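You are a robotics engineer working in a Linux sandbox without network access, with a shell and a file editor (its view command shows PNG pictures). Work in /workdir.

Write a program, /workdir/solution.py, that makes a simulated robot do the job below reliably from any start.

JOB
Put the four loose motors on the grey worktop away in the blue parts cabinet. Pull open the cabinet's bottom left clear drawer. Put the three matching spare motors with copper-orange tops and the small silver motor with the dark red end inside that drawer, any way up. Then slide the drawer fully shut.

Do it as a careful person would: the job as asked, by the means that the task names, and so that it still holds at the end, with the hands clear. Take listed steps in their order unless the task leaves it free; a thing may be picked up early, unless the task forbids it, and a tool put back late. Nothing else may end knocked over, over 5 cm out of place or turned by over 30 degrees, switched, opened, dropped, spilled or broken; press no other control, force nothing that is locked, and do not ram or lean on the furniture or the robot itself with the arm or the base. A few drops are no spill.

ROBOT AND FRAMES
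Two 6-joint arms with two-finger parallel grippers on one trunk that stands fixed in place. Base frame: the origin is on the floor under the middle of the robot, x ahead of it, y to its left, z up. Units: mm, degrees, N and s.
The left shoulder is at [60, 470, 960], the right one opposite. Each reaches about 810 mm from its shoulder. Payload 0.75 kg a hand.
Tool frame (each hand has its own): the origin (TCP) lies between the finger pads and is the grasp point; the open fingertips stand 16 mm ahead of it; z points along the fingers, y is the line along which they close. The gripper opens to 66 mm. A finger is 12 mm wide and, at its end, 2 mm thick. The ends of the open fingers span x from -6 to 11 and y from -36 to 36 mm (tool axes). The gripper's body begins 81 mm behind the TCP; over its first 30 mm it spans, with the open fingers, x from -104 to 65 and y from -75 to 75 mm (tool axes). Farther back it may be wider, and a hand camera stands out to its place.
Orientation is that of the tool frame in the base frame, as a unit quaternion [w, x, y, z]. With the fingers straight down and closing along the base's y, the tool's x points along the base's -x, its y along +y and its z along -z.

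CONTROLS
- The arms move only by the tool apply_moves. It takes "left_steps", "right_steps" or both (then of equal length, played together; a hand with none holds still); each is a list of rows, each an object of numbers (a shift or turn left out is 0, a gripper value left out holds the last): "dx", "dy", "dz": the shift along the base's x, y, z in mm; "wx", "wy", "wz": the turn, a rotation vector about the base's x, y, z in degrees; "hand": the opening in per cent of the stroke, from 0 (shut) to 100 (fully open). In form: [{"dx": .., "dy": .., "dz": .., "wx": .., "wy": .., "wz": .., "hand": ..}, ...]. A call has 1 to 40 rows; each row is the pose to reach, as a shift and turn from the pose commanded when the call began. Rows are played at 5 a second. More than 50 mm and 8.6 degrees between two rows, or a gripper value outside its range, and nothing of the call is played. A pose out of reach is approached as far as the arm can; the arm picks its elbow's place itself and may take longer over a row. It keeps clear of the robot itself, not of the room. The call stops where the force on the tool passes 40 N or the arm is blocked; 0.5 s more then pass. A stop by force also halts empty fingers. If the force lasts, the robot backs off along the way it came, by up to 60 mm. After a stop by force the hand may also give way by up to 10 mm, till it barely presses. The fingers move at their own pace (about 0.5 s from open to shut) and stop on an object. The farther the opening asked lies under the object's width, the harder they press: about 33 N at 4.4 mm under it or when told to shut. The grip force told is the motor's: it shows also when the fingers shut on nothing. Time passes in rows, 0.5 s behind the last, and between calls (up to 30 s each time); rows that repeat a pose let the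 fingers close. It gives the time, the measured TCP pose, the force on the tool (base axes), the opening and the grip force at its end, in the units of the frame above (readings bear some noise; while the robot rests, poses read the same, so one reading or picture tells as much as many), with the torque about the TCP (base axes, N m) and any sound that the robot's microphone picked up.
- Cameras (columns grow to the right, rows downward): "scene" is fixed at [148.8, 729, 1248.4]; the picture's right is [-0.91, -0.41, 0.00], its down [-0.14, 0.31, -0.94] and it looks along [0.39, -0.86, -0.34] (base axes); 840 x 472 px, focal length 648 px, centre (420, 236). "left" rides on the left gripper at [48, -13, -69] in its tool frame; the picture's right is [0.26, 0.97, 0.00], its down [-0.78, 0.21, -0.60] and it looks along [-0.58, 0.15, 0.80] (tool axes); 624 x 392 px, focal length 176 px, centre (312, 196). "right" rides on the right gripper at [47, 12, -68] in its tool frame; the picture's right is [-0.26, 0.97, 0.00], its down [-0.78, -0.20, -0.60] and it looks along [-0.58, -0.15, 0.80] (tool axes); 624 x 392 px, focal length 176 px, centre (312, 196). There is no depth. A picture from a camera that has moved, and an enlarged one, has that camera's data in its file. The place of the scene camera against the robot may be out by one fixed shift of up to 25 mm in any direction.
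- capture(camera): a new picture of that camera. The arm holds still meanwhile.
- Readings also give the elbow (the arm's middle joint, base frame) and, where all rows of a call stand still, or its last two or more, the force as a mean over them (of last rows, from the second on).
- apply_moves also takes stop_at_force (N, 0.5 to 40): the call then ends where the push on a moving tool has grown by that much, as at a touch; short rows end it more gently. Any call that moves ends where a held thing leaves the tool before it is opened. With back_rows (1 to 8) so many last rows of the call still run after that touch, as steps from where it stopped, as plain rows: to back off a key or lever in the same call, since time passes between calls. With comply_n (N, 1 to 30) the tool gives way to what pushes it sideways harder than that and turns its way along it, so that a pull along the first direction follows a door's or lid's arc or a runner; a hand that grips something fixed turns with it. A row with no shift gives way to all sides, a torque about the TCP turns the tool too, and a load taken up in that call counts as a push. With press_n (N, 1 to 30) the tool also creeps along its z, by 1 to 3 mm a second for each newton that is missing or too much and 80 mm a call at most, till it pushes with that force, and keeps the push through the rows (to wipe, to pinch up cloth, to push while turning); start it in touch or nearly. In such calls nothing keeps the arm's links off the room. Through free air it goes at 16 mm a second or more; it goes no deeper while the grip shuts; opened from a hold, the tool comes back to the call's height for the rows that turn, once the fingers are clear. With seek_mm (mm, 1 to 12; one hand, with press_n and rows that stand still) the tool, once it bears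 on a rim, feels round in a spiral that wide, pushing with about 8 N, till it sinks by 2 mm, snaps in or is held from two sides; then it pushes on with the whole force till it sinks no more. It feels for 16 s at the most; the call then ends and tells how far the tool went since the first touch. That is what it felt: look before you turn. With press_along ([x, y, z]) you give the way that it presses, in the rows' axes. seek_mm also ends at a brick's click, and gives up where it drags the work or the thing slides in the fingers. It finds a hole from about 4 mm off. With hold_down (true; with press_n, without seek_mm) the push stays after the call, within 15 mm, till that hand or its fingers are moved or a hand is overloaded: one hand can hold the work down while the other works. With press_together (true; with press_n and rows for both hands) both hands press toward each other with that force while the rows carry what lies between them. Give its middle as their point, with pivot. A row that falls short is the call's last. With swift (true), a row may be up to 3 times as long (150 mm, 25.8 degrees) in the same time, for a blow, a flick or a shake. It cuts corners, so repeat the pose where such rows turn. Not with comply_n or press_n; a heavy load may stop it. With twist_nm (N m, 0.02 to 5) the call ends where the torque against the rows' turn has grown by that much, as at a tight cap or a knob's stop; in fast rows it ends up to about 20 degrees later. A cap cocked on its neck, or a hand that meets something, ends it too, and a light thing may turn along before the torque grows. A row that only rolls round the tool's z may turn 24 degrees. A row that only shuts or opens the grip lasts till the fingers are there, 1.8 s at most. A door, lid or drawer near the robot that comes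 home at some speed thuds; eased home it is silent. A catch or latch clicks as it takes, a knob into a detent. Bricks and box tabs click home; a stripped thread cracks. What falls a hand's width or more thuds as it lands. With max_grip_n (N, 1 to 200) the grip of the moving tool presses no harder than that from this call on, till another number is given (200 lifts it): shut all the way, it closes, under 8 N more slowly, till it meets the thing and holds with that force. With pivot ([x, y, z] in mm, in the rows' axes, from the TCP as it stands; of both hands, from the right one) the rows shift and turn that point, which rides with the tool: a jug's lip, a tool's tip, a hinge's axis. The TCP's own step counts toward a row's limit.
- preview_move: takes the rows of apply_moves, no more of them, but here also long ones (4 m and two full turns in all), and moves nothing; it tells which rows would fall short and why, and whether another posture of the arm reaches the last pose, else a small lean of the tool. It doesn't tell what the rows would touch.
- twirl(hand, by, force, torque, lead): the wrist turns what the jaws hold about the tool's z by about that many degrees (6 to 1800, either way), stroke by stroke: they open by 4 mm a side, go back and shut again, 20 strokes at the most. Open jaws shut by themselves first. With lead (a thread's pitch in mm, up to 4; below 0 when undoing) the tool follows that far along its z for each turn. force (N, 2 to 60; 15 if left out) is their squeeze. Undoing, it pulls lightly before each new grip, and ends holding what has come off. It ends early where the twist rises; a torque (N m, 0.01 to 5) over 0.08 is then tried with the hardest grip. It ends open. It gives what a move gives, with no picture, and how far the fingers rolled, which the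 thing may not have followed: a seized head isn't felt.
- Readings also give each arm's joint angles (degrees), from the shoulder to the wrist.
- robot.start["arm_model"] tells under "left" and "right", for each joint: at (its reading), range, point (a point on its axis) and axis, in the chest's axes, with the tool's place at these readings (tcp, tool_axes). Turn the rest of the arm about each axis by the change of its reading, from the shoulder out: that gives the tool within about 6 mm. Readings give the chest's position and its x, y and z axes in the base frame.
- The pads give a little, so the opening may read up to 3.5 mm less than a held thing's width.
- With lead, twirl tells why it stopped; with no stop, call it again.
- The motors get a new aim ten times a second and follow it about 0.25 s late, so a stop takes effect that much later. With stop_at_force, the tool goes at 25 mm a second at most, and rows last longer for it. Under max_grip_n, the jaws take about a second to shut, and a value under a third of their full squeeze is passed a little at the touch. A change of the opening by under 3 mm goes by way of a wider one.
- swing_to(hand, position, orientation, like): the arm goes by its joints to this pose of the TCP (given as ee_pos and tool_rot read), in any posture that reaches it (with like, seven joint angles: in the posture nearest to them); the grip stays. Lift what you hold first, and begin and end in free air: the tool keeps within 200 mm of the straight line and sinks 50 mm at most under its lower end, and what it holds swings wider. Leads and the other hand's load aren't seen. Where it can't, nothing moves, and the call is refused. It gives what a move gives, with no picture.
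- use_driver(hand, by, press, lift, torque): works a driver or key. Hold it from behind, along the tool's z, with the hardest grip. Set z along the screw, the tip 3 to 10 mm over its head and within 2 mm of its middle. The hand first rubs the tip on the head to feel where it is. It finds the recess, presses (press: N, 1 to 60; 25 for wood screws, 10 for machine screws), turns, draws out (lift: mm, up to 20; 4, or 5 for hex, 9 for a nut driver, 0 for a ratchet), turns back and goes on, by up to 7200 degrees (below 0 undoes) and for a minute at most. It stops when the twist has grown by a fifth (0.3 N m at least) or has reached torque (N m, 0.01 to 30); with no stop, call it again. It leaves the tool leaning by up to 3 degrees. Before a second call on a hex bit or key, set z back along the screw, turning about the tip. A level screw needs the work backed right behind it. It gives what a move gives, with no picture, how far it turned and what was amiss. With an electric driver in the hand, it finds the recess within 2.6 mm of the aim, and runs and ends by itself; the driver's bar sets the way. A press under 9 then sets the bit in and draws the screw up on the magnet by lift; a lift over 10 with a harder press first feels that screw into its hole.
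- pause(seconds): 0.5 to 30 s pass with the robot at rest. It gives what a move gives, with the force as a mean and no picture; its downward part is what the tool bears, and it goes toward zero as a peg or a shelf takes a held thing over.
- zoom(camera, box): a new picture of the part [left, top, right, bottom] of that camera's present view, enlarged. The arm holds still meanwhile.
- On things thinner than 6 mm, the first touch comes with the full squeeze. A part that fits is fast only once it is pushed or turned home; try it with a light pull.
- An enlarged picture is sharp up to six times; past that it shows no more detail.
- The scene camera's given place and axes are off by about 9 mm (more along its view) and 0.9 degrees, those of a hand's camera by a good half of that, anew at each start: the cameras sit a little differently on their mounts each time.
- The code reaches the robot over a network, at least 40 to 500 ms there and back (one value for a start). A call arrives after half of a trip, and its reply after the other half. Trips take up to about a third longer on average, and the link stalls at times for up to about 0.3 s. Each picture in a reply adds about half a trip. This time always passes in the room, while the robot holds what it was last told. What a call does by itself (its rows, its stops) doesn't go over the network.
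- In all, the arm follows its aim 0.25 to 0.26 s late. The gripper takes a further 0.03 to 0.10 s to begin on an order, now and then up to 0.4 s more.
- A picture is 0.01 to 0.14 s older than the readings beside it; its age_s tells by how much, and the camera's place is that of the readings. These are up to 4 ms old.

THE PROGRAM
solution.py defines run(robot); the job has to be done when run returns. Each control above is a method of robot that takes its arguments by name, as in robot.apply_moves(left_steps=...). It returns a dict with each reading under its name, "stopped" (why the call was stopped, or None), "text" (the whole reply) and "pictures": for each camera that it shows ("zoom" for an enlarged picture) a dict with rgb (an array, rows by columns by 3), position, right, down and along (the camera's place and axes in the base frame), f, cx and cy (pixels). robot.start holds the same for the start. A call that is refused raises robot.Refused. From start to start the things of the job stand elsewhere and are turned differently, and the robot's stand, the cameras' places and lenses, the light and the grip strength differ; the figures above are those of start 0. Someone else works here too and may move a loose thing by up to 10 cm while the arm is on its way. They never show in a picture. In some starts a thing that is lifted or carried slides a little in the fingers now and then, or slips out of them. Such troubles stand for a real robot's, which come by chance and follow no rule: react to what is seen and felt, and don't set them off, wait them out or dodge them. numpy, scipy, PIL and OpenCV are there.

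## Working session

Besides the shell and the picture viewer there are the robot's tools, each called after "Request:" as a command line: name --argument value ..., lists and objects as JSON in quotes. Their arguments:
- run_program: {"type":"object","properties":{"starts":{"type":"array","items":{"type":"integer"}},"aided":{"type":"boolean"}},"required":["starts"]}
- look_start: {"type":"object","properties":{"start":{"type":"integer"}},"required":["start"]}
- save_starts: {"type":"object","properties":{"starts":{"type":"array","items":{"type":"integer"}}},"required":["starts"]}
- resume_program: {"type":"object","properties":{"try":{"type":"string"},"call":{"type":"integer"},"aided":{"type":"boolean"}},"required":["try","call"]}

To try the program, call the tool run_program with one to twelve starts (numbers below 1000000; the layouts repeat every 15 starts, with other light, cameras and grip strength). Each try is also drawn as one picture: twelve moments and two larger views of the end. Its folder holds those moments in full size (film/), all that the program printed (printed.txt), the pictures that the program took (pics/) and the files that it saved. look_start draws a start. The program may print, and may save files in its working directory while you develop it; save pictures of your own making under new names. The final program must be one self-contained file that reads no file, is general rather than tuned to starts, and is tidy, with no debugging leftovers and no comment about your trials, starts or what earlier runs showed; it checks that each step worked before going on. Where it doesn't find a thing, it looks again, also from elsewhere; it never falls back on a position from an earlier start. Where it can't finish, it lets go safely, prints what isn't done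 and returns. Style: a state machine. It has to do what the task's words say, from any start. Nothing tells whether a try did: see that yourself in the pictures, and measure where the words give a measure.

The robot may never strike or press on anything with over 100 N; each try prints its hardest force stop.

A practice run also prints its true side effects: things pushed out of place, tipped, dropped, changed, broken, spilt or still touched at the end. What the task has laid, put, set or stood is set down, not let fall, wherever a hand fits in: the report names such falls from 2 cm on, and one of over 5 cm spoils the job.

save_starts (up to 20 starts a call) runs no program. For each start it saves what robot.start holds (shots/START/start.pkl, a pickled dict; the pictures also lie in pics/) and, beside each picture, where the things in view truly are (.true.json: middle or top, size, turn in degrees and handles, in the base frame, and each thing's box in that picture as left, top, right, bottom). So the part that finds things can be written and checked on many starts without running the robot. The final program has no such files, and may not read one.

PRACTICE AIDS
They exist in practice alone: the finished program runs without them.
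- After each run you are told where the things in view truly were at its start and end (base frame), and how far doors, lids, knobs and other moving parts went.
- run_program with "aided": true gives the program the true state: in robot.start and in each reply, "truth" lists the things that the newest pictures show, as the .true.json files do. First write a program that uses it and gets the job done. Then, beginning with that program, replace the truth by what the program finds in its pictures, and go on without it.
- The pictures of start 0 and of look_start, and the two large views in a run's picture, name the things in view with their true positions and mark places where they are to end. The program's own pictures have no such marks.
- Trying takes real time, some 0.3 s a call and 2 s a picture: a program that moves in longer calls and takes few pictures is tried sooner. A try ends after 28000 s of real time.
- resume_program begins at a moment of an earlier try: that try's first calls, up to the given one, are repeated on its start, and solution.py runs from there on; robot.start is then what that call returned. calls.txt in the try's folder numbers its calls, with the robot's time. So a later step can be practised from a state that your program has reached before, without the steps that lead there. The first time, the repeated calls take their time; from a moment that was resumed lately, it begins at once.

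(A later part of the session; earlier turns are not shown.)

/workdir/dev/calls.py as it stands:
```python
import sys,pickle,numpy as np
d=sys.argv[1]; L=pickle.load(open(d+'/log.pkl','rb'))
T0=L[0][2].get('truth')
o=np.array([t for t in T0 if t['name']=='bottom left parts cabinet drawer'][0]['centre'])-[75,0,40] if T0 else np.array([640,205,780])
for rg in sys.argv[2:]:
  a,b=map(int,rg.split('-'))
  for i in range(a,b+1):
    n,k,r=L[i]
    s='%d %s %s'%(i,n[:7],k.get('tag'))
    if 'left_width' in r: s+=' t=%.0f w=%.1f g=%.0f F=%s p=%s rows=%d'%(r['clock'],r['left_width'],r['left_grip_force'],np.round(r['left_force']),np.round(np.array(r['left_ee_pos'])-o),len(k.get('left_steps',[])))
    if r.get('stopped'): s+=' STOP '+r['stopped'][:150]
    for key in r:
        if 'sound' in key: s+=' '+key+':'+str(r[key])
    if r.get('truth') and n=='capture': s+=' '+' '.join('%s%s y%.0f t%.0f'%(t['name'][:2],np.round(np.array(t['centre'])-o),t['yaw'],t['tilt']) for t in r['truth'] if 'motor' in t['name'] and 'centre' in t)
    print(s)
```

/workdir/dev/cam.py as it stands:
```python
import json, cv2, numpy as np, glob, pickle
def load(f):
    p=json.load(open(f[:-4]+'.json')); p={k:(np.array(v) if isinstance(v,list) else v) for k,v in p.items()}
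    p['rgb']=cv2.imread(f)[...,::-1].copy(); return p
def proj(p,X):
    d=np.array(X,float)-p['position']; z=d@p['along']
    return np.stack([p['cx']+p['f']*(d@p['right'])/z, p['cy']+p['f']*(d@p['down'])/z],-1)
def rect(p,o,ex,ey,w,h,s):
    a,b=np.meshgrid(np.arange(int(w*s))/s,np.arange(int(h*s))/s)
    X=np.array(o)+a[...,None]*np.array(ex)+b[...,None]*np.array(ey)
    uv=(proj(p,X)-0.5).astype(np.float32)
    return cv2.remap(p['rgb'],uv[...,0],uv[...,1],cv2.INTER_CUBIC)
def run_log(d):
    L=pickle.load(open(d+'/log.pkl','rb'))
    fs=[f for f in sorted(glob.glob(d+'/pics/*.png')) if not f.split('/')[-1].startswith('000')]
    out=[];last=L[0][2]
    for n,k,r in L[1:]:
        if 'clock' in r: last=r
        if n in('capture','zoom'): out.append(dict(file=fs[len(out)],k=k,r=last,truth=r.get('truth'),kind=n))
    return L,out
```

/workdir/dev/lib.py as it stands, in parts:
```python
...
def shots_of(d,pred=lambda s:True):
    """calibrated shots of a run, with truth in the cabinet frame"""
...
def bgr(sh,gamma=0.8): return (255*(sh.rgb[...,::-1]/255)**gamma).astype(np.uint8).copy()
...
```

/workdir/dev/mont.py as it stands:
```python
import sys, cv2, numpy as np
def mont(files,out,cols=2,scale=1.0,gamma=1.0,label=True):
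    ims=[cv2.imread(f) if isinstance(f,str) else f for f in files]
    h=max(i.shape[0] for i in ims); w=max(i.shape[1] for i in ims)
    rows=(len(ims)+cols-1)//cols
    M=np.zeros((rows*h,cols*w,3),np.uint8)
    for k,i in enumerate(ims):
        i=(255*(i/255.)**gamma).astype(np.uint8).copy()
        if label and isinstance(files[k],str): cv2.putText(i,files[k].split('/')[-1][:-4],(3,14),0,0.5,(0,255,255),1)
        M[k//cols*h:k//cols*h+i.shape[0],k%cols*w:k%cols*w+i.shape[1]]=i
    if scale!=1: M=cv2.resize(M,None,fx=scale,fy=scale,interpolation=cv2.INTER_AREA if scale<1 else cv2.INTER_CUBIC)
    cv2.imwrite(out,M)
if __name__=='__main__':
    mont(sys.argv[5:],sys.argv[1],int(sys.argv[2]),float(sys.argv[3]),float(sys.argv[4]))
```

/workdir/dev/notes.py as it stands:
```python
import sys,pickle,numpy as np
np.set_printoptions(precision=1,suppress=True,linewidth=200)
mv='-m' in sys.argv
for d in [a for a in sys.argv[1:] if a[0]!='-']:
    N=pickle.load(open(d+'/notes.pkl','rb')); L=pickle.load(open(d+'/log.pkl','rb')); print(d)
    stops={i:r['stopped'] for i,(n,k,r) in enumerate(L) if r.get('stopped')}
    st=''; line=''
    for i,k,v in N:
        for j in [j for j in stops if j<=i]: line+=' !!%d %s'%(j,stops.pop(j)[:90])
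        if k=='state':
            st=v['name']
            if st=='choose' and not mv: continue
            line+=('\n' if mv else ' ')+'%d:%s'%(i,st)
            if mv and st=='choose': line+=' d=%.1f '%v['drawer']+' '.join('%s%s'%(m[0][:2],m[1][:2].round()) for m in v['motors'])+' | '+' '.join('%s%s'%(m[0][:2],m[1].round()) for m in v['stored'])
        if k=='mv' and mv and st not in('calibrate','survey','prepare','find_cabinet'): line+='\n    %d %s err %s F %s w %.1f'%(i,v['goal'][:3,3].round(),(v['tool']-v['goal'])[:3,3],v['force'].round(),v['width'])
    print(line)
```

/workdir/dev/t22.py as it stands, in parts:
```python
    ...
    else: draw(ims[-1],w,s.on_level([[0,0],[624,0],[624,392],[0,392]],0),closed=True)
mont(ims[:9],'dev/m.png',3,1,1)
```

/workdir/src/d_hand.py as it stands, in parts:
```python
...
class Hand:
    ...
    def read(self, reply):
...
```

Request:
run_program --starts '[16,18,20,21,22,23]'

```text
start 16: the program ran to its end; ended at 537 s after 327 calls; force stops 2, the hardest at 40 N; side effects: pencil was pushed out of place; picture: runs/013_start16/film.png
truly, at the start (base frame, mm): bottom left parts cabinet drawer middle [765.0, 155.0, 820.0], slid to 0.0 (shut 0.0, open 125.0); spare motor middle [393.0, 158.0, 799.0], turned 116.0 degrees; spare motor middle [414.0, -3.0, 799.0], turned -68.0 degrees; spare motor middle [466.0, 24.0, 799.0], turned 107.0 degrees; small brushed motor middle [501.0, -35.0, 792.0], turned -90.0 degrees; kitchen scale tare button middle [318.0, 364.0, 769.0], slid to -0.0 (shut 0.0, open 2.0); pen pot middle [470.0, -170.0, 829.0], turned -90.0 degrees; kitchen scale middle [400.0, 425.0, 759.0], turned -86.0 degrees; pencil middle [548.0, -60.0, 784.0], turned -78.0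 degrees; top left parts cabinet drawer middle [765.0, 155.0, 1015.0], slid to 0.0 (shut 0.0, open 125.0); steel parts dish middle [595.0, 450.0, 767.0], turned -90.0 degrees
truly, at the end (base frame, mm): bottom left parts cabinet drawer middle [640.0, 155.0, 820.0], slid to 124.8 (shut 0.0, open 125.0); top left parts cabinet drawer middle [765.0, 155.0, 1015.0], slid to 0.0 (shut 0.0, open 125.0); top second parts cabinet drawer middle [765.0, 58.0, 1015.0], slid to 0.0 (shut 0.0, open 125.0); middle left parts cabinet drawer middle [765.0, 155.0, 917.0], slid to 0.0 (shut 0.0, open 125.0); middle second parts cabinet drawer middle [765.0, 58.0, 917.0], slid to 0.0 (shut 0.0, open 125.0); top third parts cabinet drawer middle [765.0, -39.0, 1015.0], slid to 0.0 (shut 0.0, open 125.0); pencil middle [519.0, -69.0, 784.0], turned -47.0 degrees; middle third parts cabinet drawer middle [765.0, -39.0, 917.0], slid to 0.0 (shut 0.0, open 125.0); small servo middle [747.0, 56.0, 806.0], turned -80.0 degrees; bottom second parts cabinet drawer middle [765.0, 58.0, 820.0], slid to 0.0 (shut 0.0, open 125.0); top right parts cabinet drawer middle [765.0, -136.0, 1015.0], slid to 0.0 (shut 0.0, open 125.0); pen pot middle [470.0, -170.0, 829.0], turned -90.0 degrees; small servo middle [747.0, -41.0, 806.0], turned -80.0 degrees; bottom third parts cabinet drawer middle [765.0, -39.0, 820.0], slid to 0.0 (shut 0.0, open 125.0); middle right parts cabinet drawer middle [765.0, -136.0, 917.0], slid to 0.0 (shut 0.0, open 125.0); top drawer middle [561.0, 10.0, 668.0], slid to 0.0 (shut 0.0, open 365.0)
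truly, parts that move: bottom left parts cabinet drawer slides from 0 (shut) to 125 (open) mm: 0 at the start, 0 to 124.8 on the way, 124.8 at the end; kitchen scale tare button slides from 0 (shut) to 2 (open) mm: -0 at the start, -0 to -0 on the way, -0 at the end; top left parts cabinet drawer slides from 0 (shut) to 125 (open) mm: 0 at the start, 0 to 0 on the way, 0 at the end; top second parts cabinet drawer slides from 0 (shut) to 125 (open) mm: 0 at the start, 0 to 0 on the way, 0 at the end; middle left parts cabinet drawer slides from 0 (shut) to 125 (open) mm: 0 at the start, 0 to 0 on the way, 0 at the end; middle second parts cabinet drawer slides from 0 (shut) to 125 (open) mm: 0 at the start, 0 to 0 on the way, 0 at the end; top third parts cabinet drawer slides from 0 (shut) to 125 (open) mm: 0 at the start, 0 to 0 on the way, 0 at the end; middle third parts cabinet drawer slides from 0 (shut) to 125 (open) mm: 0 at the start, 0 to 0 on the way, 0 at the end
Trouble: the motor slipped out of the fingers
Trouble: the motor slipped out of the fingers
Trouble: row 4 steps farther than a row can; nothing moved
Trouble: row 27 steps farther than a row can; nothing moved
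Trouble: row 27 steps farther than a row can; nothing moved
Trouble: row 27 steps farther than a row can; nothing moved
Trouble: row 27 steps farther than a row can; nothing moved
Trouble: row 27 steps farther than a row can; nothing moved
Trouble: row 27 steps farther than a row can; nothing moved
Trouble: row 27 steps farther than a row can; nothing moved
Trouble: row 27 steps farther than a row can; nothing moved
Trouble: row 27 steps farther than a row can; nothing moved
Not done: the drawer is not shut

start 18: the program ran to its end; ended at 319 s after 185 calls; force stops 0; side effects: none; picture: runs/013_start18/film.png
truly, at the start (base frame, mm): bottom left parts cabinet drawer middle [715.0, 206.0, 820.0], slid to 0.0 (shut 0.0, open 125.0); spare motor middle [374.0, 180.0, 799.0], turned -51.0 degrees; spare motor middle [412.0, 19.0, 799.0], turned -128.0 degrees; spare motor middle [497.0, 141.0, 799.0], turned 9.0 degrees; small brushed motor middle [464.0, 89.0, 792.0], turned -64.0 degrees; pen pot middle [420.0, -120.0, 829.0], turned -90.0 degrees; pencil middle [550.0, 34.0, 784.0], turned -78.0 degrees; kitchen scale tare button middle [268.0, 414.0, 769.0], slid to -0.0 (shut 0.0, open 2.0); top left parts cabinet drawer middle [715.0, 206.0, 1015.0], slid to 0.0 (shut 0.0, open 125.0); kitchen scale middle [350.0, 475.0, 759.0], turned -86.0 degrees; top third parts cabinet drawer middle [715.0, 12.0, 1015.0], slid to 0.0 (shut 0.0, open 125.0); top right parts cabinet drawer middle [715.0, -85.0, 1015.0], slid to 0.0 (shut 0.0, open 125.0); top second parts cabinet drawer middle [715.0, 109.0, 1015.0], slid to 0.0 (shut 0.0, open 125.0); middle left parts cabinet drawer middle [715.0, 206.0, 917.0], slid to 0.0 (shut 0.0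, open 125.0); middle third parts cabinet drawer middle [715.0, 12.0, 917.0], slid to 0.0 (shut 0.0, open 125.0); middle right parts cabinet drawer middle [715.0, -85.0, 917.0], slid to 0.0 (shut 0.0, open 125.0)
truly, at the end (base frame, mm): bottom left parts cabinet drawer middle [715.0, 206.0, 820.0], slid to -0.0 (shut 0.0, open 125.0); spare motor middle [715.0, 206.0, 812.0], turned -25.0 degrees; bottom left parts cabinet drawer inside top [717.0, 206.0, 792.0], turned -90.0 degrees; spare motor middle [770.0, 208.0, 812.0], turned -99.0 degrees; spare motor middle [743.0, 206.0, 812.0], turned -8.0 degrees; small brushed motor middle [670.0, 209.0, 803.0], turned -91.0 degrees; pencil middle [550.0, 34.0, 784.0], turned -78.0 degrees; top left parts cabinet drawer middle [715.0, 206.0, 1015.0], slid to 0.0 (shut 0.0, open 125.0); top second parts cabinet drawer middle [715.0, 109.0, 1015.0], slid to 0.0 (shut 0.0, open 125.0); middle left parts cabinet drawer middle [715.0, 206.0, 917.0], slid to 0.0 (shut 0.0, open 125.0); middle second parts cabinet drawer middle [715.0, 109.0, 917.0], slid to 0.0 (shut 0.0, open 125.0); pen pot middle [420.0, -120.0, 829.0], turned -90.0 degrees; top third parts cabinet drawer middle [715.0, 12.0, 1015.0], slid to 0.0 (shut 0.0, open 125.0); middle third parts cabinet drawer middle [715.0, 12.0, 917.0], slid to 0.0 (shut 0.0, open 125.0); small servo middle [697.0, 107.0, 806.0], turned -80.0 degrees; bottom second parts cabinet drawer middle [715.0, 109.0, 820.0], slid to 0.0 (shut 0.0, open 125.0)
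truly, parts that move: bottom left parts cabinet drawer slides from 0 (shut) to 125 (open) mm: 0 at the start, 0 to 124.8 on the way, -0 at the end; kitchen scale tare button slides from 0 (shut) to 2 (open) mm: -0 at the start, -0 to -0 on the way, -0 at the end; top left parts cabinet drawer slides from 0 (shut) to 125 (open) mm: 0 at the start, 0 to 0 on the way, 0 at the end; top third parts cabinet drawer slides from 0 (shut) to 125 (open) mm: 0 at the start, 0 to 0 on the way, 0 at the end; top right parts cabinet drawer slides from 0 (shut) to 125 (open) mm: 0 at the start, 0 to 0 on the way, 0 at the end; top second parts cabinet drawer slides from 0 (shut) to 125 (open) mm: 0 at the start, 0 to 0 on the way, 0 at the end; middle left parts cabinet drawer slides from 0 (shut) to 125 (open) mm: 0 at the start, 0 to 0 on the way, 0 at the end; middle third parts cabinet drawer slides from 0 (shut) to 125 (open) mm: 0 at the start, 0 to 0 on the way, 0 at the end
Done: four motors in the drawer, the drawer shut.

start 20: the program ran to its end; ended at 426 s after 312 calls; force stops 0; side effects: spare motor was dropped, not set down; picture: runs/013_start20/film.png
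truly, at the start (base frame, mm): bottom left parts cabinet drawer middle [715.0, 256.0, 820.0], slid to 0.0 (shut 0.0, open 125.0); spare motor middle [331.0, 204.0, 799.0], turned 2.0 degrees; spare motor middle [459.0, 95.0, 799.0], turned -69.0 degrees; spare motor middle [488.0, 236.0, 799.0], turned 8.0 degrees; small brushed motor middle [490.0, 170.0, 792.0], turned 157.0 degrees; kitchen scale tare button middle [268.0, 464.0, 769.0], slid to -0.0 (shut 0.0, open 2.0); kitchen scale middle [350.0, 525.0, 759.0], turned -86.0 degrees; top left parts cabinet drawer middle [715.0, 256.0, 1015.0], slid to 0.0 (shut 0.0, open 125.0); middle left parts cabinet drawer middle [715.0, 256.0, 917.0], slid to 0.0 (shut 0.0, open 125.0); pencil middle [550.0, 164.0, 784.0], turned -78.0 degrees; steel parts dish middle [545.0, 550.0, 767.0], turned -90.0 degrees; top second parts cabinet drawer middle [715.0, 159.0, 1015.0], slid to 0.0 (shut 0.0, open 125.0); test button middle [413.0, 643.0, 771.0], slid to -0.0 (shut 0.0, open 3.0); sprung minus contact middle [368.0, 649.0, 776.0], slid to -0.0 (shut 0.0, open 5.0); cell tester middle [400.0, 670.0, 765.0], turned -99.0 degrees; aa battery middle [494.0, 650.0, 757.0], turned -70.0 degrees
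truly, at the end (base frame, mm): bottom left parts cabinet drawer middle [715.0, 256.0, 820.0], slid to -0.0 (shut 0.0, open 125.0); spare motor middle [194.0, 59.0, 59.0], turned -31.0 degrees; bottom left parts cabinet drawer inside top [717.0, 256.0, 792.0], turned -90.0 degrees; spare motor middle [773.0, 257.0, 812.0], turned -44.0 degrees; spare motor middle [746.0, 256.0, 812.0], turned -14.0 degrees; small brushed motor middle [718.0, 257.0, 803.0], turned 90.0 degrees; pencil middle [550.0, 164.0, 784.0], turned -78.0 degrees; top left parts cabinet drawer middle [715.0, 256.0, 1015.0], slid to 0.0 (shut 0.0, open 125.0); top second parts cabinet drawer middle [715.0, 159.0, 1015.0], slid to 0.0 (shut 0.0, open 125.0); middle left parts cabinet drawer middle [715.0, 256.0, 917.0], slid to 0.0 (shut 0.0, open 125.0); middle second parts cabinet drawer middle [715.0, 159.0, 917.0], slid to 0.0 (shut 0.0, open 125.0); pen pot middle [420.0, -70.0, 829.0], turned -90.0 degrees; top third parts cabinet drawer middle [715.0, 62.0, 1015.0], slid to 0.0 (shut 0.0, open 125.0); middle third parts cabinet drawer middle [715.0, 62.0, 917.0], slid to 0.0 (shut 0.0, open 125.0); small servo middle [697.0, 157.0, 806.0], turned -80.0 degrees; bottom second parts cabinet drawer middle [715.0, 159.0, 820.0], slid to 0.0 (shut 0.0, open 125.0)
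truly, parts that move: bottom left parts cabinet drawer slides from 0 (shut) to 125 (open) mm: 0 at the start, 0 to 124.8 on the way, -0 at the end; kitchen scale tare button slides from 0 (shut) to 2 (open) mm: -0 at the start, -0 to -0 on the way, -0 at the end; top left parts cabinet drawer slides from 0 (shut) to 125 (open) mm: 0 at the start, 0 to 0 on the way, 0 at the end; middle left parts cabinet drawer slides from 0 (shut) to 125 (open) mm: 0 at the start, 0 to 0 on the way, 0 at the end; top second parts cabinet drawer slides from 0 (shut) to 125 (open) mm: 0 at the start, 0 to 0 on the way, 0 at the end; test button slides from 0 (shut) to 3 (open) mm: -0 at the start, -0 to -0 on the way, -0 at the end; sprung minus contact slides from 0 (shut) to 5 (open) mm: -0 at the start, -0 to -0 on the way, -0 at the end; top third parts cabinet drawer slides from 0 (shut) to 125 (open) mm: 0 at the start, 0 to 0 on the way, 0 at the end
Trouble: the motor slipped out of the fingers
Not done: 1 spare motor(s) not put in the drawer

start 21: the program ran to its end; ended at 288 s after 184 calls; force stops 0; side effects: none; picture: runs/013_start21/film.png
truly, at the start (base frame, mm): bottom left parts cabinet drawer middle [715.0, 205.0, 820.0], slid to 0.0 (shut 0.0, open 125.0); spare motor middle [382.0, 250.0, 799.0], turned 33.0 degrees; bottom left parts cabinet drawer inside top [717.0, 205.0, 792.0], turned -90.0 degrees; spare motor middle [410.0, 71.0, 799.0], turned -103.0 degrees; spare motor middle [458.0, 118.0, 799.0], turned -87.0 degrees; small brushed motor middle [497.0, 55.0, 792.0], turned 78.0 degrees; pen pot middle [420.0, -120.0, 829.0], turned -90.0 degrees; kitchen scale middle [350.0, 475.0, 759.0], turned -86.0 degrees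; kitchen scale tare button middle [268.0, 414.0, 769.0], slid to -0.0 (shut 0.0, open 2.0); top left parts cabinet drawer middle [715.0, 205.0, 1015.0], slid to 0.0 (shut 0.0, open 125.0); test button middle [413.0, 593.0, 771.0], slid to -0.0 (shut 0.0, open 3.0); steel parts dish middle [545.0, 500.0, 767.0], turned -90.0 degrees; pencil middle [550.0, 83.0, 784.0], turned -78.0 degrees; cell tester middle [400.0, 620.0, 765.0], turned -99.0 degrees; middle left parts cabinet drawer middle [715.0, 205.0, 917.0], slid to 0.0 (shut 0.0, open 125.0); aa battery middle [494.0, 600.0, 757.0], turned -70.0 degrees
truly, at the end (base frame, mm): bottom left parts cabinet drawer middle [715.0, 205.0, 820.0], slid to -0.0 (shut 0.0, open 125.0); spare motor middle [679.0, 205.0, 812.0], turned 36.0 degrees; spare motor middle [743.0, 205.0, 812.0], turned -75.0 degrees; spare motor middle [770.0, 206.0, 812.0], turned -75.0 degrees; small brushed motor middle [716.0, 208.0, 803.0], turned 90.0 degrees; pencil middle [550.0, 83.0, 784.0], turned -78.0 degrees; top left parts cabinet drawer middle [715.0, 205.0, 1015.0], slid to 0.0 (shut 0.0, open 125.0); top second parts cabinet drawer middle [715.0, 108.0, 1015.0], slid to 0.0 (shut 0.0, open 125.0); middle left parts cabinet drawer middle [715.0, 205.0, 917.0], slid to 0.0 (shut 0.0, open 125.0); pen pot middle [420.0, -120.0, 829.0], turned -90.0 degrees; middle second parts cabinet drawer middle [715.0, 108.0, 917.0], slid to 0.0 (shut 0.0, open 125.0); top third parts cabinet drawer middle [715.0, 11.0, 1015.0], slid to 0.0 (shut 0.0, open 125.0); middle third parts cabinet drawer middle [715.0, 11.0, 917.0], slid to 0.0 (shut 0.0, open 125.0); small servo middle [697.0, 106.0, 806.0], turned -80.0 degrees; bottom second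 parts cabinet drawer middle [715.0, 108.0, 820.0], slid to 0.0 (shut 0.0, open 125.0); top drawer middle [511.0, 60.0, 668.0], slid to 0.0 (shut 0.0, open 365.0)
truly, parts that move: bottom left parts cabinet drawer slides from 0 (shut) to 125 (open) mm: 0 at the start, 0 to 124.8 on the way, -0 at the end; kitchen scale tare button slides from 0 (shut) to 2 (open) mm: -0 at the start, -0 to -0 on the way, -0 at the end; top left parts cabinet drawer slides from 0 (shut) to 125 (open) mm: 0 at the start, 0 to 0 on the way, 0 at the end; test button slides from 0 (shut) to 3 (open) mm: -0 at the start, -0 to -0 on the way, -0 at the end; middle left parts cabinet drawer slides from 0 (shut) to 125 (open) mm: 0 at the start, 0 to 0 on the way, 0 at the end; top second parts cabinet drawer slides from 0 (shut) to 125 (open) mm: 0 at the start, 0 to 0 on the way, 0 at the end; top third parts cabinet drawer slides from 0 (shut) to 125 (open) mm: 0 at the start, 0 to 0 on the way, 0 at the end; middle second parts cabinet drawer slides from 0 (shut) to 125 (open) mm: 0 at the start, 0 to 0 on the way, 0 at the end
Done: four motors in the drawer, the drawer shut.

start 22: the program ran to its end; ended at 442 s after 304 calls; force stops 0; side effects: none; picture: runs/013_start22/film.png
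truly, at the start (base frame, mm): bottom left parts cabinet drawer middle [715.0, 206.0, 820.0], slid to 0.0 (shut 0.0, open 125.0); spare motor middle [353.0, 148.0, 799.0], turned 106.0 degrees; bottom left parts cabinet drawer inside top [716.0, 206.0, 792.0], turned -90.0 degrees; spare motor middle [367.0, -9.0, 799.0], turned -25.0 degrees; spare motor middle [444.0, 88.0, 799.0], turned -26.0 degrees; small brushed motor middle [461.0, 15.0, 792.0], turned -90.0 degrees; pen pot middle [420.0, -120.0, 829.0], turned -90.0 degrees; pencil middle [508.0, -10.0, 784.0], turned -78.0 degrees; kitchen scale tare button middle [268.0, 414.0, 769.0], slid to -0.0 (shut 0.0, open 2.0); top left parts cabinet drawer middle [715.0, 206.0, 1015.0], slid to 0.0 (shut 0.0, open 125.0); kitchen scale middle [350.0, 475.0, 759.0], turned -86.0 degrees; top second parts cabinet drawer middle [715.0, 109.0, 1015.0], slid to 0.0 (shut 0.0, open 125.0); middle left parts cabinet drawer middle [715.0, 206.0, 917.0], slid to 0.0 (shut 0.0, open 125.0); top right parts cabinet drawer middle [715.0, -85.0, 1015.0], slid to 0.0 (shut 0.0, open 125.0); top third parts cabinet drawer middle [715.0, 12.0, 1015.0], slid to 0.0 (shut 0.0, open 125.0); middle second parts cabinet drawer middle [715.0, 109.0, 917.0], slid to 0.0 (shut 0.0, open 125.0)
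truly, at the end (base frame, mm): bottom left parts cabinet drawer middle [715.0, 206.0, 820.0], slid to -0.0 (shut 0.0, open 125.0); spare motor middle [715.0, 205.0, 812.0], turned 126.0 degrees; bottom left parts cabinet drawer inside top [717.0, 206.0, 792.0], turned -90.0 degrees; spare motor middle [742.0, 204.0, 812.0], turned 6.0 degrees; spare motor middle [769.0, 206.0, 812.0], turned -13.0 degrees; small brushed motor middle [679.0, 202.0, 806.0], turned -28.0 degrees; top left parts cabinet drawer middle [715.0, 206.0, 1015.0], slid to 0.0 (shut 0.0, open 125.0); top second parts cabinet drawer middle [715.0, 109.0, 1015.0], slid to 0.0 (shut 0.0, open 125.0); pencil middle [508.0, -10.0, 784.0], turned -78.0 degrees; middle left parts cabinet drawer middle [715.0, 206.0, 917.0], slid to 0.0 (shut 0.0, open 125.0); middle second parts cabinet drawer middle [715.0, 109.0, 917.0], slid to 0.0 (shut 0.0, open 125.0); top third parts cabinet drawer middle [715.0, 12.0, 1015.0], slid to 0.0 (shut 0.0, open 125.0); pen pot middle [420.0, -120.0, 829.0], turned -90.0 degrees; middle third parts cabinet drawer middle [715.0, 12.0, 917.0], slid to 0.0 (shut 0.0, open 125.0); small servo middle [697.0, 107.0, 806.0], turned -80.0 degrees; bottom second parts cabinet drawer middle [715.0, 109.0, 820.0], slid to 0.0 (shut 0.0, open 125.0)
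truly, parts that move: bottom left parts cabinet drawer slides from 0 (shut) to 125 (open) mm: 0 at the start, 0 to 124.8 on the way, -0 at the end; kitchen scale tare button slides from 0 (shut) to 2 (open) mm: -0 at the start, -0 to -0 on the way, -0 at the end; top left parts cabinet drawer slides from 0 (shut) to 125 (open) mm: 0 at the start, 0 to 0 on the way, 0 at the end; top second parts cabinet drawer slides from 0 (shut) to 125 (open) mm: 0 at the start, 0 to 0 on the way, 0 at the end; middle left parts cabinet drawer slides from 0 (shut) to 125 (open) mm: 0 at the start, 0 to 0 on the way, 0 at the end; top right parts cabinet drawer slides from 0 (shut) to 125 (open) mm: 0 at the start, 0 to 0 on the way, 0 at the end; top third parts cabinet drawer slides from 0 (shut) to 125 (open) mm: 0 at the start, 0 to 0 on the way, 0 at the end; middle second parts cabinet drawer slides from 0 (shut) to 125 (open) mm: 0 at the start, 0 to 0 on the way, 0 at the end
Trouble: the motor slipped out of the fingers
Trouble: the drawer is not fully shut
Done: four motors in the drawer, the drawer shut.

start 23: the program ran to its end; ended at 353 s after 188 calls; force stops 1, the hardest at 40 N; side effects: none; picture: runs/013_start23/film.png
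truly, at the start (base frame, mm): bottom left parts cabinet drawer middle [765.0, 256.0, 820.0], slid to 0.0 (shut 0.0, open 125.0); spare motor middle [474.0, 276.0, 799.0], turned -105.0 degrees; spare motor middle [397.0, -33.0, 799.0], turned -4.0 degrees; spare motor middle [492.0, 129.0, 799.0], turned 171.0 degrees; small brushed motor middle [478.0, 56.0, 792.0], turned 4.0 degrees; pen pot middle [470.0, -70.0, 829.0], turned -90.0 degrees; pencil middle [553.0, 40.0, 784.0], turned -78.0 degrees; kitchen scale tare button middle [318.0, 464.0, 769.0], slid to -0.0 (shut 0.0, open 2.0)
truly, at the end (base frame, mm): bottom left parts cabinet drawer middle [765.0, 256.0, 820.0], slid to -0.0 (shut 0.0, open 125.0); spare motor middle [794.0, 255.0, 812.0], turned -104.0 degrees; bottom left parts cabinet drawer inside top [767.0, 256.0, 792.0], turned -90.0 degrees; spare motor middle [766.0, 255.0, 812.0], turned 32.0 degrees; spare motor middle [821.0, 257.0, 812.0], turned -174.0 degrees; small brushed motor middle [731.0, 253.0, 803.0], turned 90.0 degrees; pencil middle [553.0, 40.0, 784.0], turned -78.0 degrees; top left parts cabinet drawer middle [765.0, 256.0, 1015.0], slid to 0.0 (shut 0.0, open 125.0); top second parts cabinet drawer middle [765.0, 159.0, 1015.0], slid to 0.0 (shut 0.0, open 125.0); middle left parts cabinet drawer middle [765.0, 256.0, 917.0], slid to 0.0 (shut 0.0, open 125.0); middle second parts cabinet drawer middle [765.0, 159.0, 917.0], slid to 0.0 (shut 0.0, open 125.0); pen pot middle [470.0, -70.0, 829.0], turned -90.0 degrees; top third parts cabinet drawer middle [765.0, 62.0, 1015.0], slid to 0.0 (shut 0.0, open 125.0); middle third parts cabinet drawer middle [765.0, 62.0, 917.0], slid to 0.0 (shut 0.0, open 125.0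); small servo middle [747.0, 157.0, 806.0], turned -80.0 degrees; bottom second parts cabinet drawer middle [765.0, 159.0, 820.0], slid to 0.0 (shut 0.0, open 125.0)
truly, parts that move: bottom left parts cabinet drawer slides from 0 (shut) to 125 (open) mm: 0 at the start, 0 to 124.8 on the way, -0 at the end; kitchen scale tare button slides from 0 (shut) to 2 (open) mm: -0 at the start, -0 to -0 on the way, -0 at the end; top second parts cabinet drawer slides from 0 (shut) to 125 (open) mm: 0 at the start, 0 to 0 on the way, 0 at the end; top third parts cabinet drawer slides from 0 (shut) to 125 (open) mm: 0 at the start, 0 to 0 on the way, 0 at the end; top left parts cabinet drawer slides from 0 (shut) to 125 (open) mm: 0 at the start, 0 to 0 on the way, 0 at the end; middle second parts cabinet drawer slides from 0 (shut) to 125 (open) mm: 0 at the start, 0 to 0 on the way, 0 at the end; top drawer slides from 0 (shut) to 365 (open) mm: 0 at the start, 0 to 0 on the way, 0 at the end; middle left parts cabinet drawer slides from 0 (shut) to 125 (open) mm: 0 at the start, 0 to 0 on the way, 0 at the end
Done: four motors in the drawer, the drawer shut.
```

```bash
cd /workdir; python3 dev/notes.py runs/013_start{16,20,22,23} | cut -c1-1500; python3 dev/notes.py -m runs/013_start20 | grep -v "^    " | grep choose | cut -c1-170
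```

```text
runs/013_start16
 0:prepare 5:find_cabinet 9:calibrate 33:survey 44:open_drawer 63:approach 72:pick_up 74:stow 79:look_inside 83:approach 92:pick_up 94:stow 100:look_inside 104:approach 113:pick_up 115:stow !!121 stopped in row 5 (left hand): the force on the tool passed its limit at 40 N (the readings 122:look_inside 126:approach 140:pick_up 142:stow !!143 stopped in row 8 (left hand): the held thing left the tool; the commanded pose is now the  143:recover 151:look_inside 155:survey 168:approach 183:pick_up 185:stow !!186 stopped in row 23 (left hand): the held thing left the tool; the commanded pose is now the 186:recover 193:look_inside 197:survey 203:approach 207:shut_drawer 229:approach 244:pick_up 246:set_down 254:open_drawer !!269 stopped in row 17 (left hand): the force on the tool passed its limit at 40 N (the reading 277:approach 292:pick_up 294:stow 302:look_inside 306:survey 317:recover 317:recover 317:recover 317:recover 317:recover 317:recover 317:recover 317:recover
runs/013_start20
 0:prepare 5:find_cabinet 9:calibrate 37:survey 50:open_drawer 66:approach 75:pick_up 77:stow 82:look_inside 86:approach 95:pick_up 97:stow 103:look_inside 107:approach 116:pick_up 118:recover !!119 stopped in row 2 (left hand): the held thing left the tool; the commanded pose is now the  125:look_inside 129:survey 172:approach 185:pick_up 187:stow 195:look_inside 199:survey 241:approach 245:survey 288:shut_drawer 310:withdraw
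runs/013_start22
 0:prepare 5:find_cabinet 9:calibrate 37:survey 50:open_drawer 66:approach 75:pick_up 77:stow 82:look_inside 86:approach 95:pick_up 97:stow 103:look_inside 107:approach 116:pick_up 118:stow 124:look_inside 128:approach 137:pick_up 139:recover !!140 stopped in row 1 (left hand): the held thing left the tool; the commanded pose is now the  146:look_inside 150:survey 192:shut_drawer 212:recover 219:look_inside 223:survey 242:approach 257:pick_up 259:stow 266:look_inside 270:survey 283:shut_drawer 302:withdraw
runs/013_start23
 0:prepare 5:find_cabinet 9:calibrate 37:survey 50:open_drawer 66:approach 75:pick_up 77:stow 82:look_inside 86:approach 95:pick_up 97:stow 104:look_inside 108:approach 117:pick_up 119:stow 125:look_inside 129:approach 139:pick_up 141:stow !!147 stopped in row 5 (left hand): the force on the tool passed its limit at 40 N (the readings 148:look_inside 152:survey 165:shut_drawer 186:withdraw
50:choose d=0.0 sp[-308.  -52.] sp[-181. -161.] sp[-151.  -20.] sm[-151.  -86.] | 
66:choose d=124.7 sp[-308.  -52.] sp[-181. -161.] sp[-151.  -20.] sm[-151.  -86.] | 
86:choose d=124.7 sp[-308.  -52.] sp[-151.  -20.] sm[-151.  -86.] | sp[-41.   1.  24.]
107:choose d=124.7 sm[-150.  -85.] sp[-308.  -52.] | sp[-46.   0.  24.] sp[-17.   2.  24.]
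129:choose d=124.7  | sp[-46.   0.  24.] sp[-17.   2.  24.]
172:choose d=124.7 sm[-151.  -86.] | sp[-46.   0.  24.] sp[-17.   2.  24.]
199:choose d=124.7  | sp[-18.   1.  24.] sp[ 9.  2. 24.] sm[-47.   2.  24.]
241:choose d=124.7 sm[-73.  94.] | sp[-18.   1.  24.] sp[ 9.  2. 24.] sm[-47.   2.  24.]
288:choose d=124.7  | sp[-18.   1.  24.] sp[ 9.  2. 24.] sm[-47.   2.  24.]
310:choose d=0.2  | sp[-18.   1.  24.] sp[ 9.  2. 24.] sm[-47.   2.  24.]
```

```bash
cd /workdir; python3 - <<'EOF'
import re
s=open('dev/calls.py').read().replace("else np.array([640,205,780])","else np.array({1:[690,155,780],2:[640,105,780],5:[640,256,780],8:[690,256,780]}.get(int(d.split('start')[1].strip('/'))%15,[640,205,780]))").replace("[:150]","[:90]")
open('dev/calls.py','w').write(s)
EOF
python3 dev/calls.py runs/013_start20 113-120; python3 dev/calls.py runs/013_start22 136-141;  python3 dev/calls.py runs/013_start16 141-144 184-187; grep -n "" runs/013_start20/calls.txt | sed -n 117,120p | cut -c1-200; python3 - <<'EOF'
import pickle
L=pickle.load(open('/workdir/runs/013_start20/log.pkl','rb'))
print(L[119][2]['text'][:600]); print([k for k in L[119][2]])
EOF
```

```text
113 capture approach
114 zoom approach
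115 apply_m approach t=168 w=39.9 g=0 F=[-6.  7.  3.] p=[-319.  -46.   48.] rows=3
116 apply_m approach t=169 w=39.9 g=0 F=[-8.  9.  4.] p=[-313.  -48.   21.] rows=5
117 apply_m pick_up t=171 w=26.3 g=33 F=[-9.  6.  6.] p=[-312.  -49.   21.] rows=3
118 apply_m pick_up t=173 w=0.0 g=25 F=[ -1.   1. -11.] p=[-312.  -48.   70.] rows=7
119 apply_m recover t=174 w=0.0 g=25 F=[ 3. -2.  4.] p=[-312.  -48.   73.] rows=8 STOP stopped in row 2 (left hand): the held thing left the tool; the commanded pose is now the 
120 apply_m recover t=176 w=65.8 g=0 F=[-3.  5. -1.] p=[-312.  -48.   73.] rows=3
136 apply_m approach t=200 w=36.9 g=0 F=[-12.  17.   2.] p=[-191. -188.   46.] rows=3
137 apply_m approach t=202 w=36.9 g=0 F=[-15.  20.   4.] p=[-183. -188.   20.] rows=5
138 apply_m pick_up t=203 w=22.4 g=32 F=[-10.  13.   5.] p=[-182. -188.   20.] rows=3
139 apply_m pick_up t=205 w=0.1 g=25 F=[-1.  2. -9.] p=[-182. -188.   70.] rows=7
140 apply_m recover t=206 w=0.1 g=25 F=[-1.  2.  0.] p=[-182. -188.   71.] rows=8 STOP stopped in row 1 (left hand): the held thing left the tool; the commanded pose is now the 
141 apply_m recover t=208 w=66.1 g=0 F=[-5.  6. -2.] p=[-182. -189.   70.] rows=3
141 apply_m pick_up t=213 w=21.2 g=23 F=[-12.  15.   2.] p=[-196. -188.   20.] rows=3
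142 apply_m pick_up t=216 w=21.2 g=23 F=[ 2. -2. -8.] p=[-194. -191.   76.] rows=7
143 apply_m stow t=220 w=0.1 g=18 F=[ 2. -2.  4.] p=[-116.  -95.  111.] rows=14 STOP stopped in row 8 (left hand): the held thing left the tool; the commanded pose is now the 
144 apply_m recover t=221 w=0.1 g=18 F=[-24.  22.  -3.] p=[-116.  -95.  128.] rows=4
184 apply_m pick_up t=280 w=21.4 g=23 F=[ 12. -10.   0.] p=[-209. -142.   27.] rows=3
185 apply_m pick_up t=282 w=21.4 g=23 F=[ 1. -1. -9.] p=[-211. -145.   80.] rows=7
186 apply_m stow t=290 w=0.1 g=18 F=[ 9. -6.  4.] p=[-144.  -84.   98.] rows=40 STOP stopped in row 23 (left hand): the held thing left the tool; the commanded pose is now the
187 apply_m recover t=292 w=0.1 g=18 F=[ 2. -1. -8.] p=[-142.  -87.  139.] rows=6
117:117 170.8 s apply_moves
118:118 172.9 s apply_moves
119:119 173.8 s apply_moves
120:120 175.5 s apply_moves
clock: 173.8
left_ee_pos: [328.3, 208.4, 853.0]
left_tool_rot: [0.013, 0.972, -0.191, 0.139]
left_force: [3.3, -1.7, 3.7]
left_moment: [0.31, 0.25, 0.09]
left_width: 0.0
left_grip_force: 25.4
left_joint angles: [48.8, 8.9, 0.0, 123.4, -15.0, 34.9, -142.1]
left_elbow: [130.7, 390.9, 1248.6]
right_ee_pos: [247.6, -381.6, 1065.6]
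right_tool_rot: [0.008, -0.174, 0.985, 0.002]
right_force: [0.5, -0.9, -0.6]
right_moment: [-0.02, 0.01, -0.02]
right_width: 66.1
right_grip_force: 0.0
right_joint angles: [25.2, -29.5, 0.0, 116.7, 0.1, 91.9, 5.1]
right_elbow: [-29.4, -510.6, 1246.8]
left joints allow a 
['stopped', 'text', 'clock', 'left_ee_pos', 'left_tool_rot', 'left_force', 'left_moment', 'left_width', 'left_grip_force', 'left_joint angles', 'left_elbow', 'right_ee_pos', 'right_tool_rot', 'right_force', 'right_moment', 'right_width', 'right_grip_force', 'right_joint angles', 'right_elbow', "left joints allow a turn about the tool's z of", 'chest position', 'chest axes', 'heard', 'stopped in row 2 (left hand)']
```

```bash
cd /workdir; for s in 22 16; do python3 dev/notes.py -m runs/013_start$s | grep choose | cut -c1-150 | tail -n +5; done; cat > dev/t23.py <<'EOF'
from lib import *
ims=[]
for d,tag,idx in eval(sys.argv[1]):
    S=shots_of('runs/'+d,lambda s:s['k']['tag']==tag[0] and s['kind']==tag[1])
    for i in idx: im=bgr(S[i]); cv2.putText(im,d[4:]+' '+S[i].file.split('/')[-1],(5,15),0,0.55,(0,255,255),2); ims.append(im)
mont(ims,'dev/m.png',3,float(sys.argv[2]) if len(sys.argv)>2 else 1,1)
EOF
python3 dev/t23.py "[('013_start22',('survey','capture'),[2,9]),('013_start22',('approach','zoom'),[-2]),('013_start16',('survey','capture'),[2,4]),('013_start16',('approach','zoom'),[-5])]" 0.9
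```

```text
128:choose d=125.1 sm[-178. -189.] | sp[-22.  -2.  24.] sp[-49.  -1.  24.] sp[ 5. -0. 24.]
150:choose d=124.8  | sp[-22.  -2.  24.] sp[-49.  -0.  24.] sp[ 5. -0. 24.]
192:choose d=124.8  | sp[-22.  -2.  24.] sp[-49.  -0.  24.] sp[ 5. -0. 24.]
223:choose d=125.0  | sp[-22.  -2.  24.] sp[-49.  -0.  24.] sp[ 5.  0. 24.]
242:choose d=125.0 sm[-206. -202.] | sp[-22.  -2.  24.] sp[-49.  -0.  24.] sp[ 5.  0. 24.]
270:choose d=125.0  | sp[-22.  -2.  24.] sp[-48.  -1.  24.] sp[ 5. -0. 24.] sm[-80.  -3.  35.]
283:choose d=125.0  | sp[-22.  -2.  24.] sp[-48.  -1.  24.] sp[ 5. -0. 24.] sm[-80.  -3.  35.]
302:choose d=0.3  | sp[-22.  -2.  24.] sp[-48.  -1.  24.] sp[ 5. -0. 24.] sm[-80.  -3.  35.]
126:choose d=124.8 sm[-188. -190.] | sp[-20.  -2.  24.] sp[-47.  -1.  24.] sp[ 7. -1. 24.]
155:choose d=124.3  | sp[-20.  -2.  24.] sp[-47.  -1.  24.] sp[ 7. -1. 24.]
168:choose d=124.3 sm[-208. -143.] | sp[-20.  -2.  24.] sp[-47.  -1.  24.] sp[ 7. -1. 24.]
197:choose d=123.6  | sp[-20.  -2.  24.] sp[-47.  -2.  24.] sp[ 7. -1. 24.]
203:choose d=123.6 sm[-141.  -18.] | sp[-20.  -2.  24.] sp[-47.  -2.  24.] sp[ 7. -1. 24.]
207:choose d=123.6 sm[-141.  -18.] | sp[-20.  -2.  24.] sp[-47.  -2.  24.] sp[ 7. -1. 24.]
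229:choose d=-0.3 sm[-141.  -18.] | sp[-20.  -2.  24.] sp[-47.  -2.  24.] sp[ 7. -1. 24.]
254:choose d=-0.3 sm[-217.  -40.] | sp[-20.  -2.  24.] sp[-47.  -2.  24.] sp[ 7. -1. 24.]
277:choose d=124.9 sm[-217.  -40.] | sp[-20.  -2.  24.] sp[-47.  -2.  24.] sp[ 7. -1. 24.]
306:choose d=124.9  | sp[-18.  -3.  24.] sp[-45.  -3.  24.] sm[-79.  -6.  24.] sm[-79.  -5.  44.]
```

View /workdir/dev/m.png

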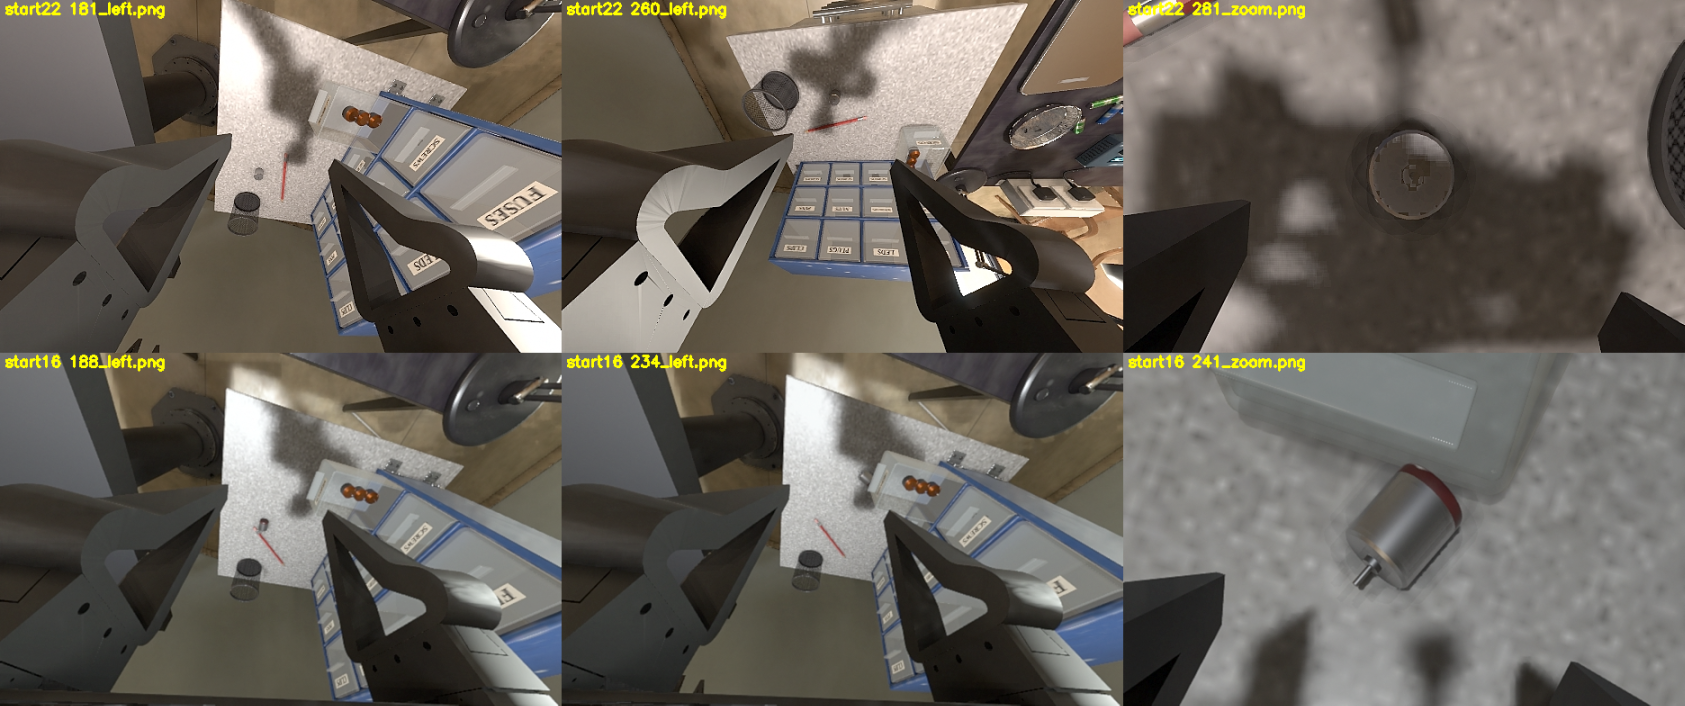

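```bash
cd /workdir; python3 dev/notes.py -m runs/013_start22 | sed -n '/^192:shut/,/^212:rec/p' | cut -c1-120 | head -22; python3 - <<'EOF'
import pickle,glob,numpy as np
for d in sorted(glob.glob('/workdir/runs/01[0-3]_*')):
    L=pickle.load(open(d+'/log.pkl','rb')); out=[]; cur=None
    for n,k,r in L[1:]:
        if 'left_width' not in r: continue
        if r['left_grip_force']>10 and k['tag'] in('pick_up','stow','set_down'):
            if cur is None: cur=[]
            cur.append(r['left_width'])
        elif cur:
            if np.ptp(cur)>0.5: out.append(cur)
            cur=None
    if out: print(d[-11:],out)
EOF
```

```text
192:shut_drawer
    194 [-185.    0.  165.] err [ 2.1 -2.7 18.5] F [-12.  10.  -2.] w 66.1
    200 [-162.    0.   92.] err [ 1.  -4.  16.1] F [ 3. -2.  6.] w 0.0
    201 [-28.  -0.  92.] err [ 1.5 -2.8 15.6] F [-14.   8.   4.] w 0.0
    202 [-17.  -0.  92.] err [ 2.1 -2.4 15.5] F [-14.   8.   3.] w 0.0
    205 [-18.  -3. 107.] err [-0.6 -8.7 14.9] F [ 4. -1. -8.] w 0.0
    206 [-62.  -0. 102.] err [ 1.4 -3.3 18.9] F [13. -8. -8.] w 0.0
    208 [-185.    0.  165.] err [ 1.3 -0.8 15. ] F [ 6. -5. -7.] w 66.0
212:recover
/010_start9 [[26.3, 1.9], [21.4, 21.4, 0.0, 0.0], [26.6, 2.2]]
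/011_start4 [[25.7, 2.4, 2.4, 2.4], [26.6, 0.0], [21.7, 21.7, 21.1, 21.1, 21.1]]
013_start16 [[21.2, 21.2, 0.1], [21.4, 21.4, 0.1]]
013_start20 [[26.3, 0.0]]
013_start22 [[22.4, 0.1]]
```

```bash
cd /workdir; python3 - <<'EOF'
import pickle,numpy as np
np.set_printoptions(precision=0,suppress=True,linewidth=250)
for d,a,b in(('013_start22',136,240),('013_start16',119,160)):
    N=pickle.load(open('runs/'+d+'/notes.pkl','rb'))
    print(d,' '.join('%d%s'%(i,(v['tool']-v['goal'])[:3,3]) for i,k,v in N if k=='mv' and a<=i<=b))
L=pickle.load(open('runs/013_start22/log.pkl','rb')); print(L[140][2]['stopped'])
for i in range(141,194):
    t=L[i][2].get('text','')
    x=[l for l in t.split('\n') if any(w in l for w in('short','reach','could','kept','posture'))]
    if x: print(i,[y[:260] for y in x])
L=pickle.load(open('runs/013_start16/log.pkl','rb')); print(L[121][2]['stopped'])
N=pickle.load(open('runs/013_start16/notes.pkl','rb')); print([ (i,v['q'].round(),v['goal'][:3,3]) for i,k,v in N if k=='mv'][-3:])
EOF
```

```text
013_start22 137[-1.  0.  0.] 139[ 0. -0. -1.] 140[ -0.   0. -56.] 142[ 3. -5. 14.] 148[ 3. -3. 14.] 152[ 3. -2. 16.] 157[ 3. -3. 13.] 163[ 3. -4. 10.] 169[ 3. -2. 14.] 175[ 4. -2. 15.] 181[ 3. -2. 19.] 187[ 1. -3. 15.] 194[ 2. -3. 18.] 200[ 1. -4. 16.] 201[ 2. -3. 16.] 202[ 2. -2. 16.] 205[-1. -9. 15.] 206[ 1. -3. 19.] 208[ 1. -1. 15.] 213[-0. -0.  1.] 215[ 2. -0. 16.] 221[ 5. -1. 16.] 225[ 2.  1. 39.] 231[ 6. -3.  8.] 237[ 4. -2. 16.]
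013_start16 119[-1. -1. -1.] 121[ 10.  -0. -69.] 122[ 5. -2. 10.] 124[ 4. -2. 10.] 127[ 3. -2.  6.] 131[ 4. -2.  9.] 132[ 2.  0. -0.] 133[ 2. -2.  4.] 134[1. 0. 0.] 138[ 2. -1.  6.] 139[ 2. -1.  5.] 140[ 1.  1. -0.] 142[ 2. -3.  6.] 143[-38. -93. -18.] 144[-1. -1. -1.] 147[-0. -2.  5.] 153[-1. -1. -1.] 157[-2.  0.  2.]
stopped in row 1 (left hand): the held thing left the tool; the commanded pose is now the measured one
stopped in row 5 (left hand): the force on the tool passed its limit at 40 N (the readings are from after the stop); the commanded pose is now the measured one
[(302, array([  33.,   60.,   17.,   -7.,   89., -150.]), array([-80.,   0., 128.])), (304, array([  35.,   66.,    2.,   -8.,   98., -151.]), array([-100.,    0.,  150.])), (310, array([ 47.,  61.,   2.,  -7., 100., -76.]), array([-330., -160.,  270.]))]
```

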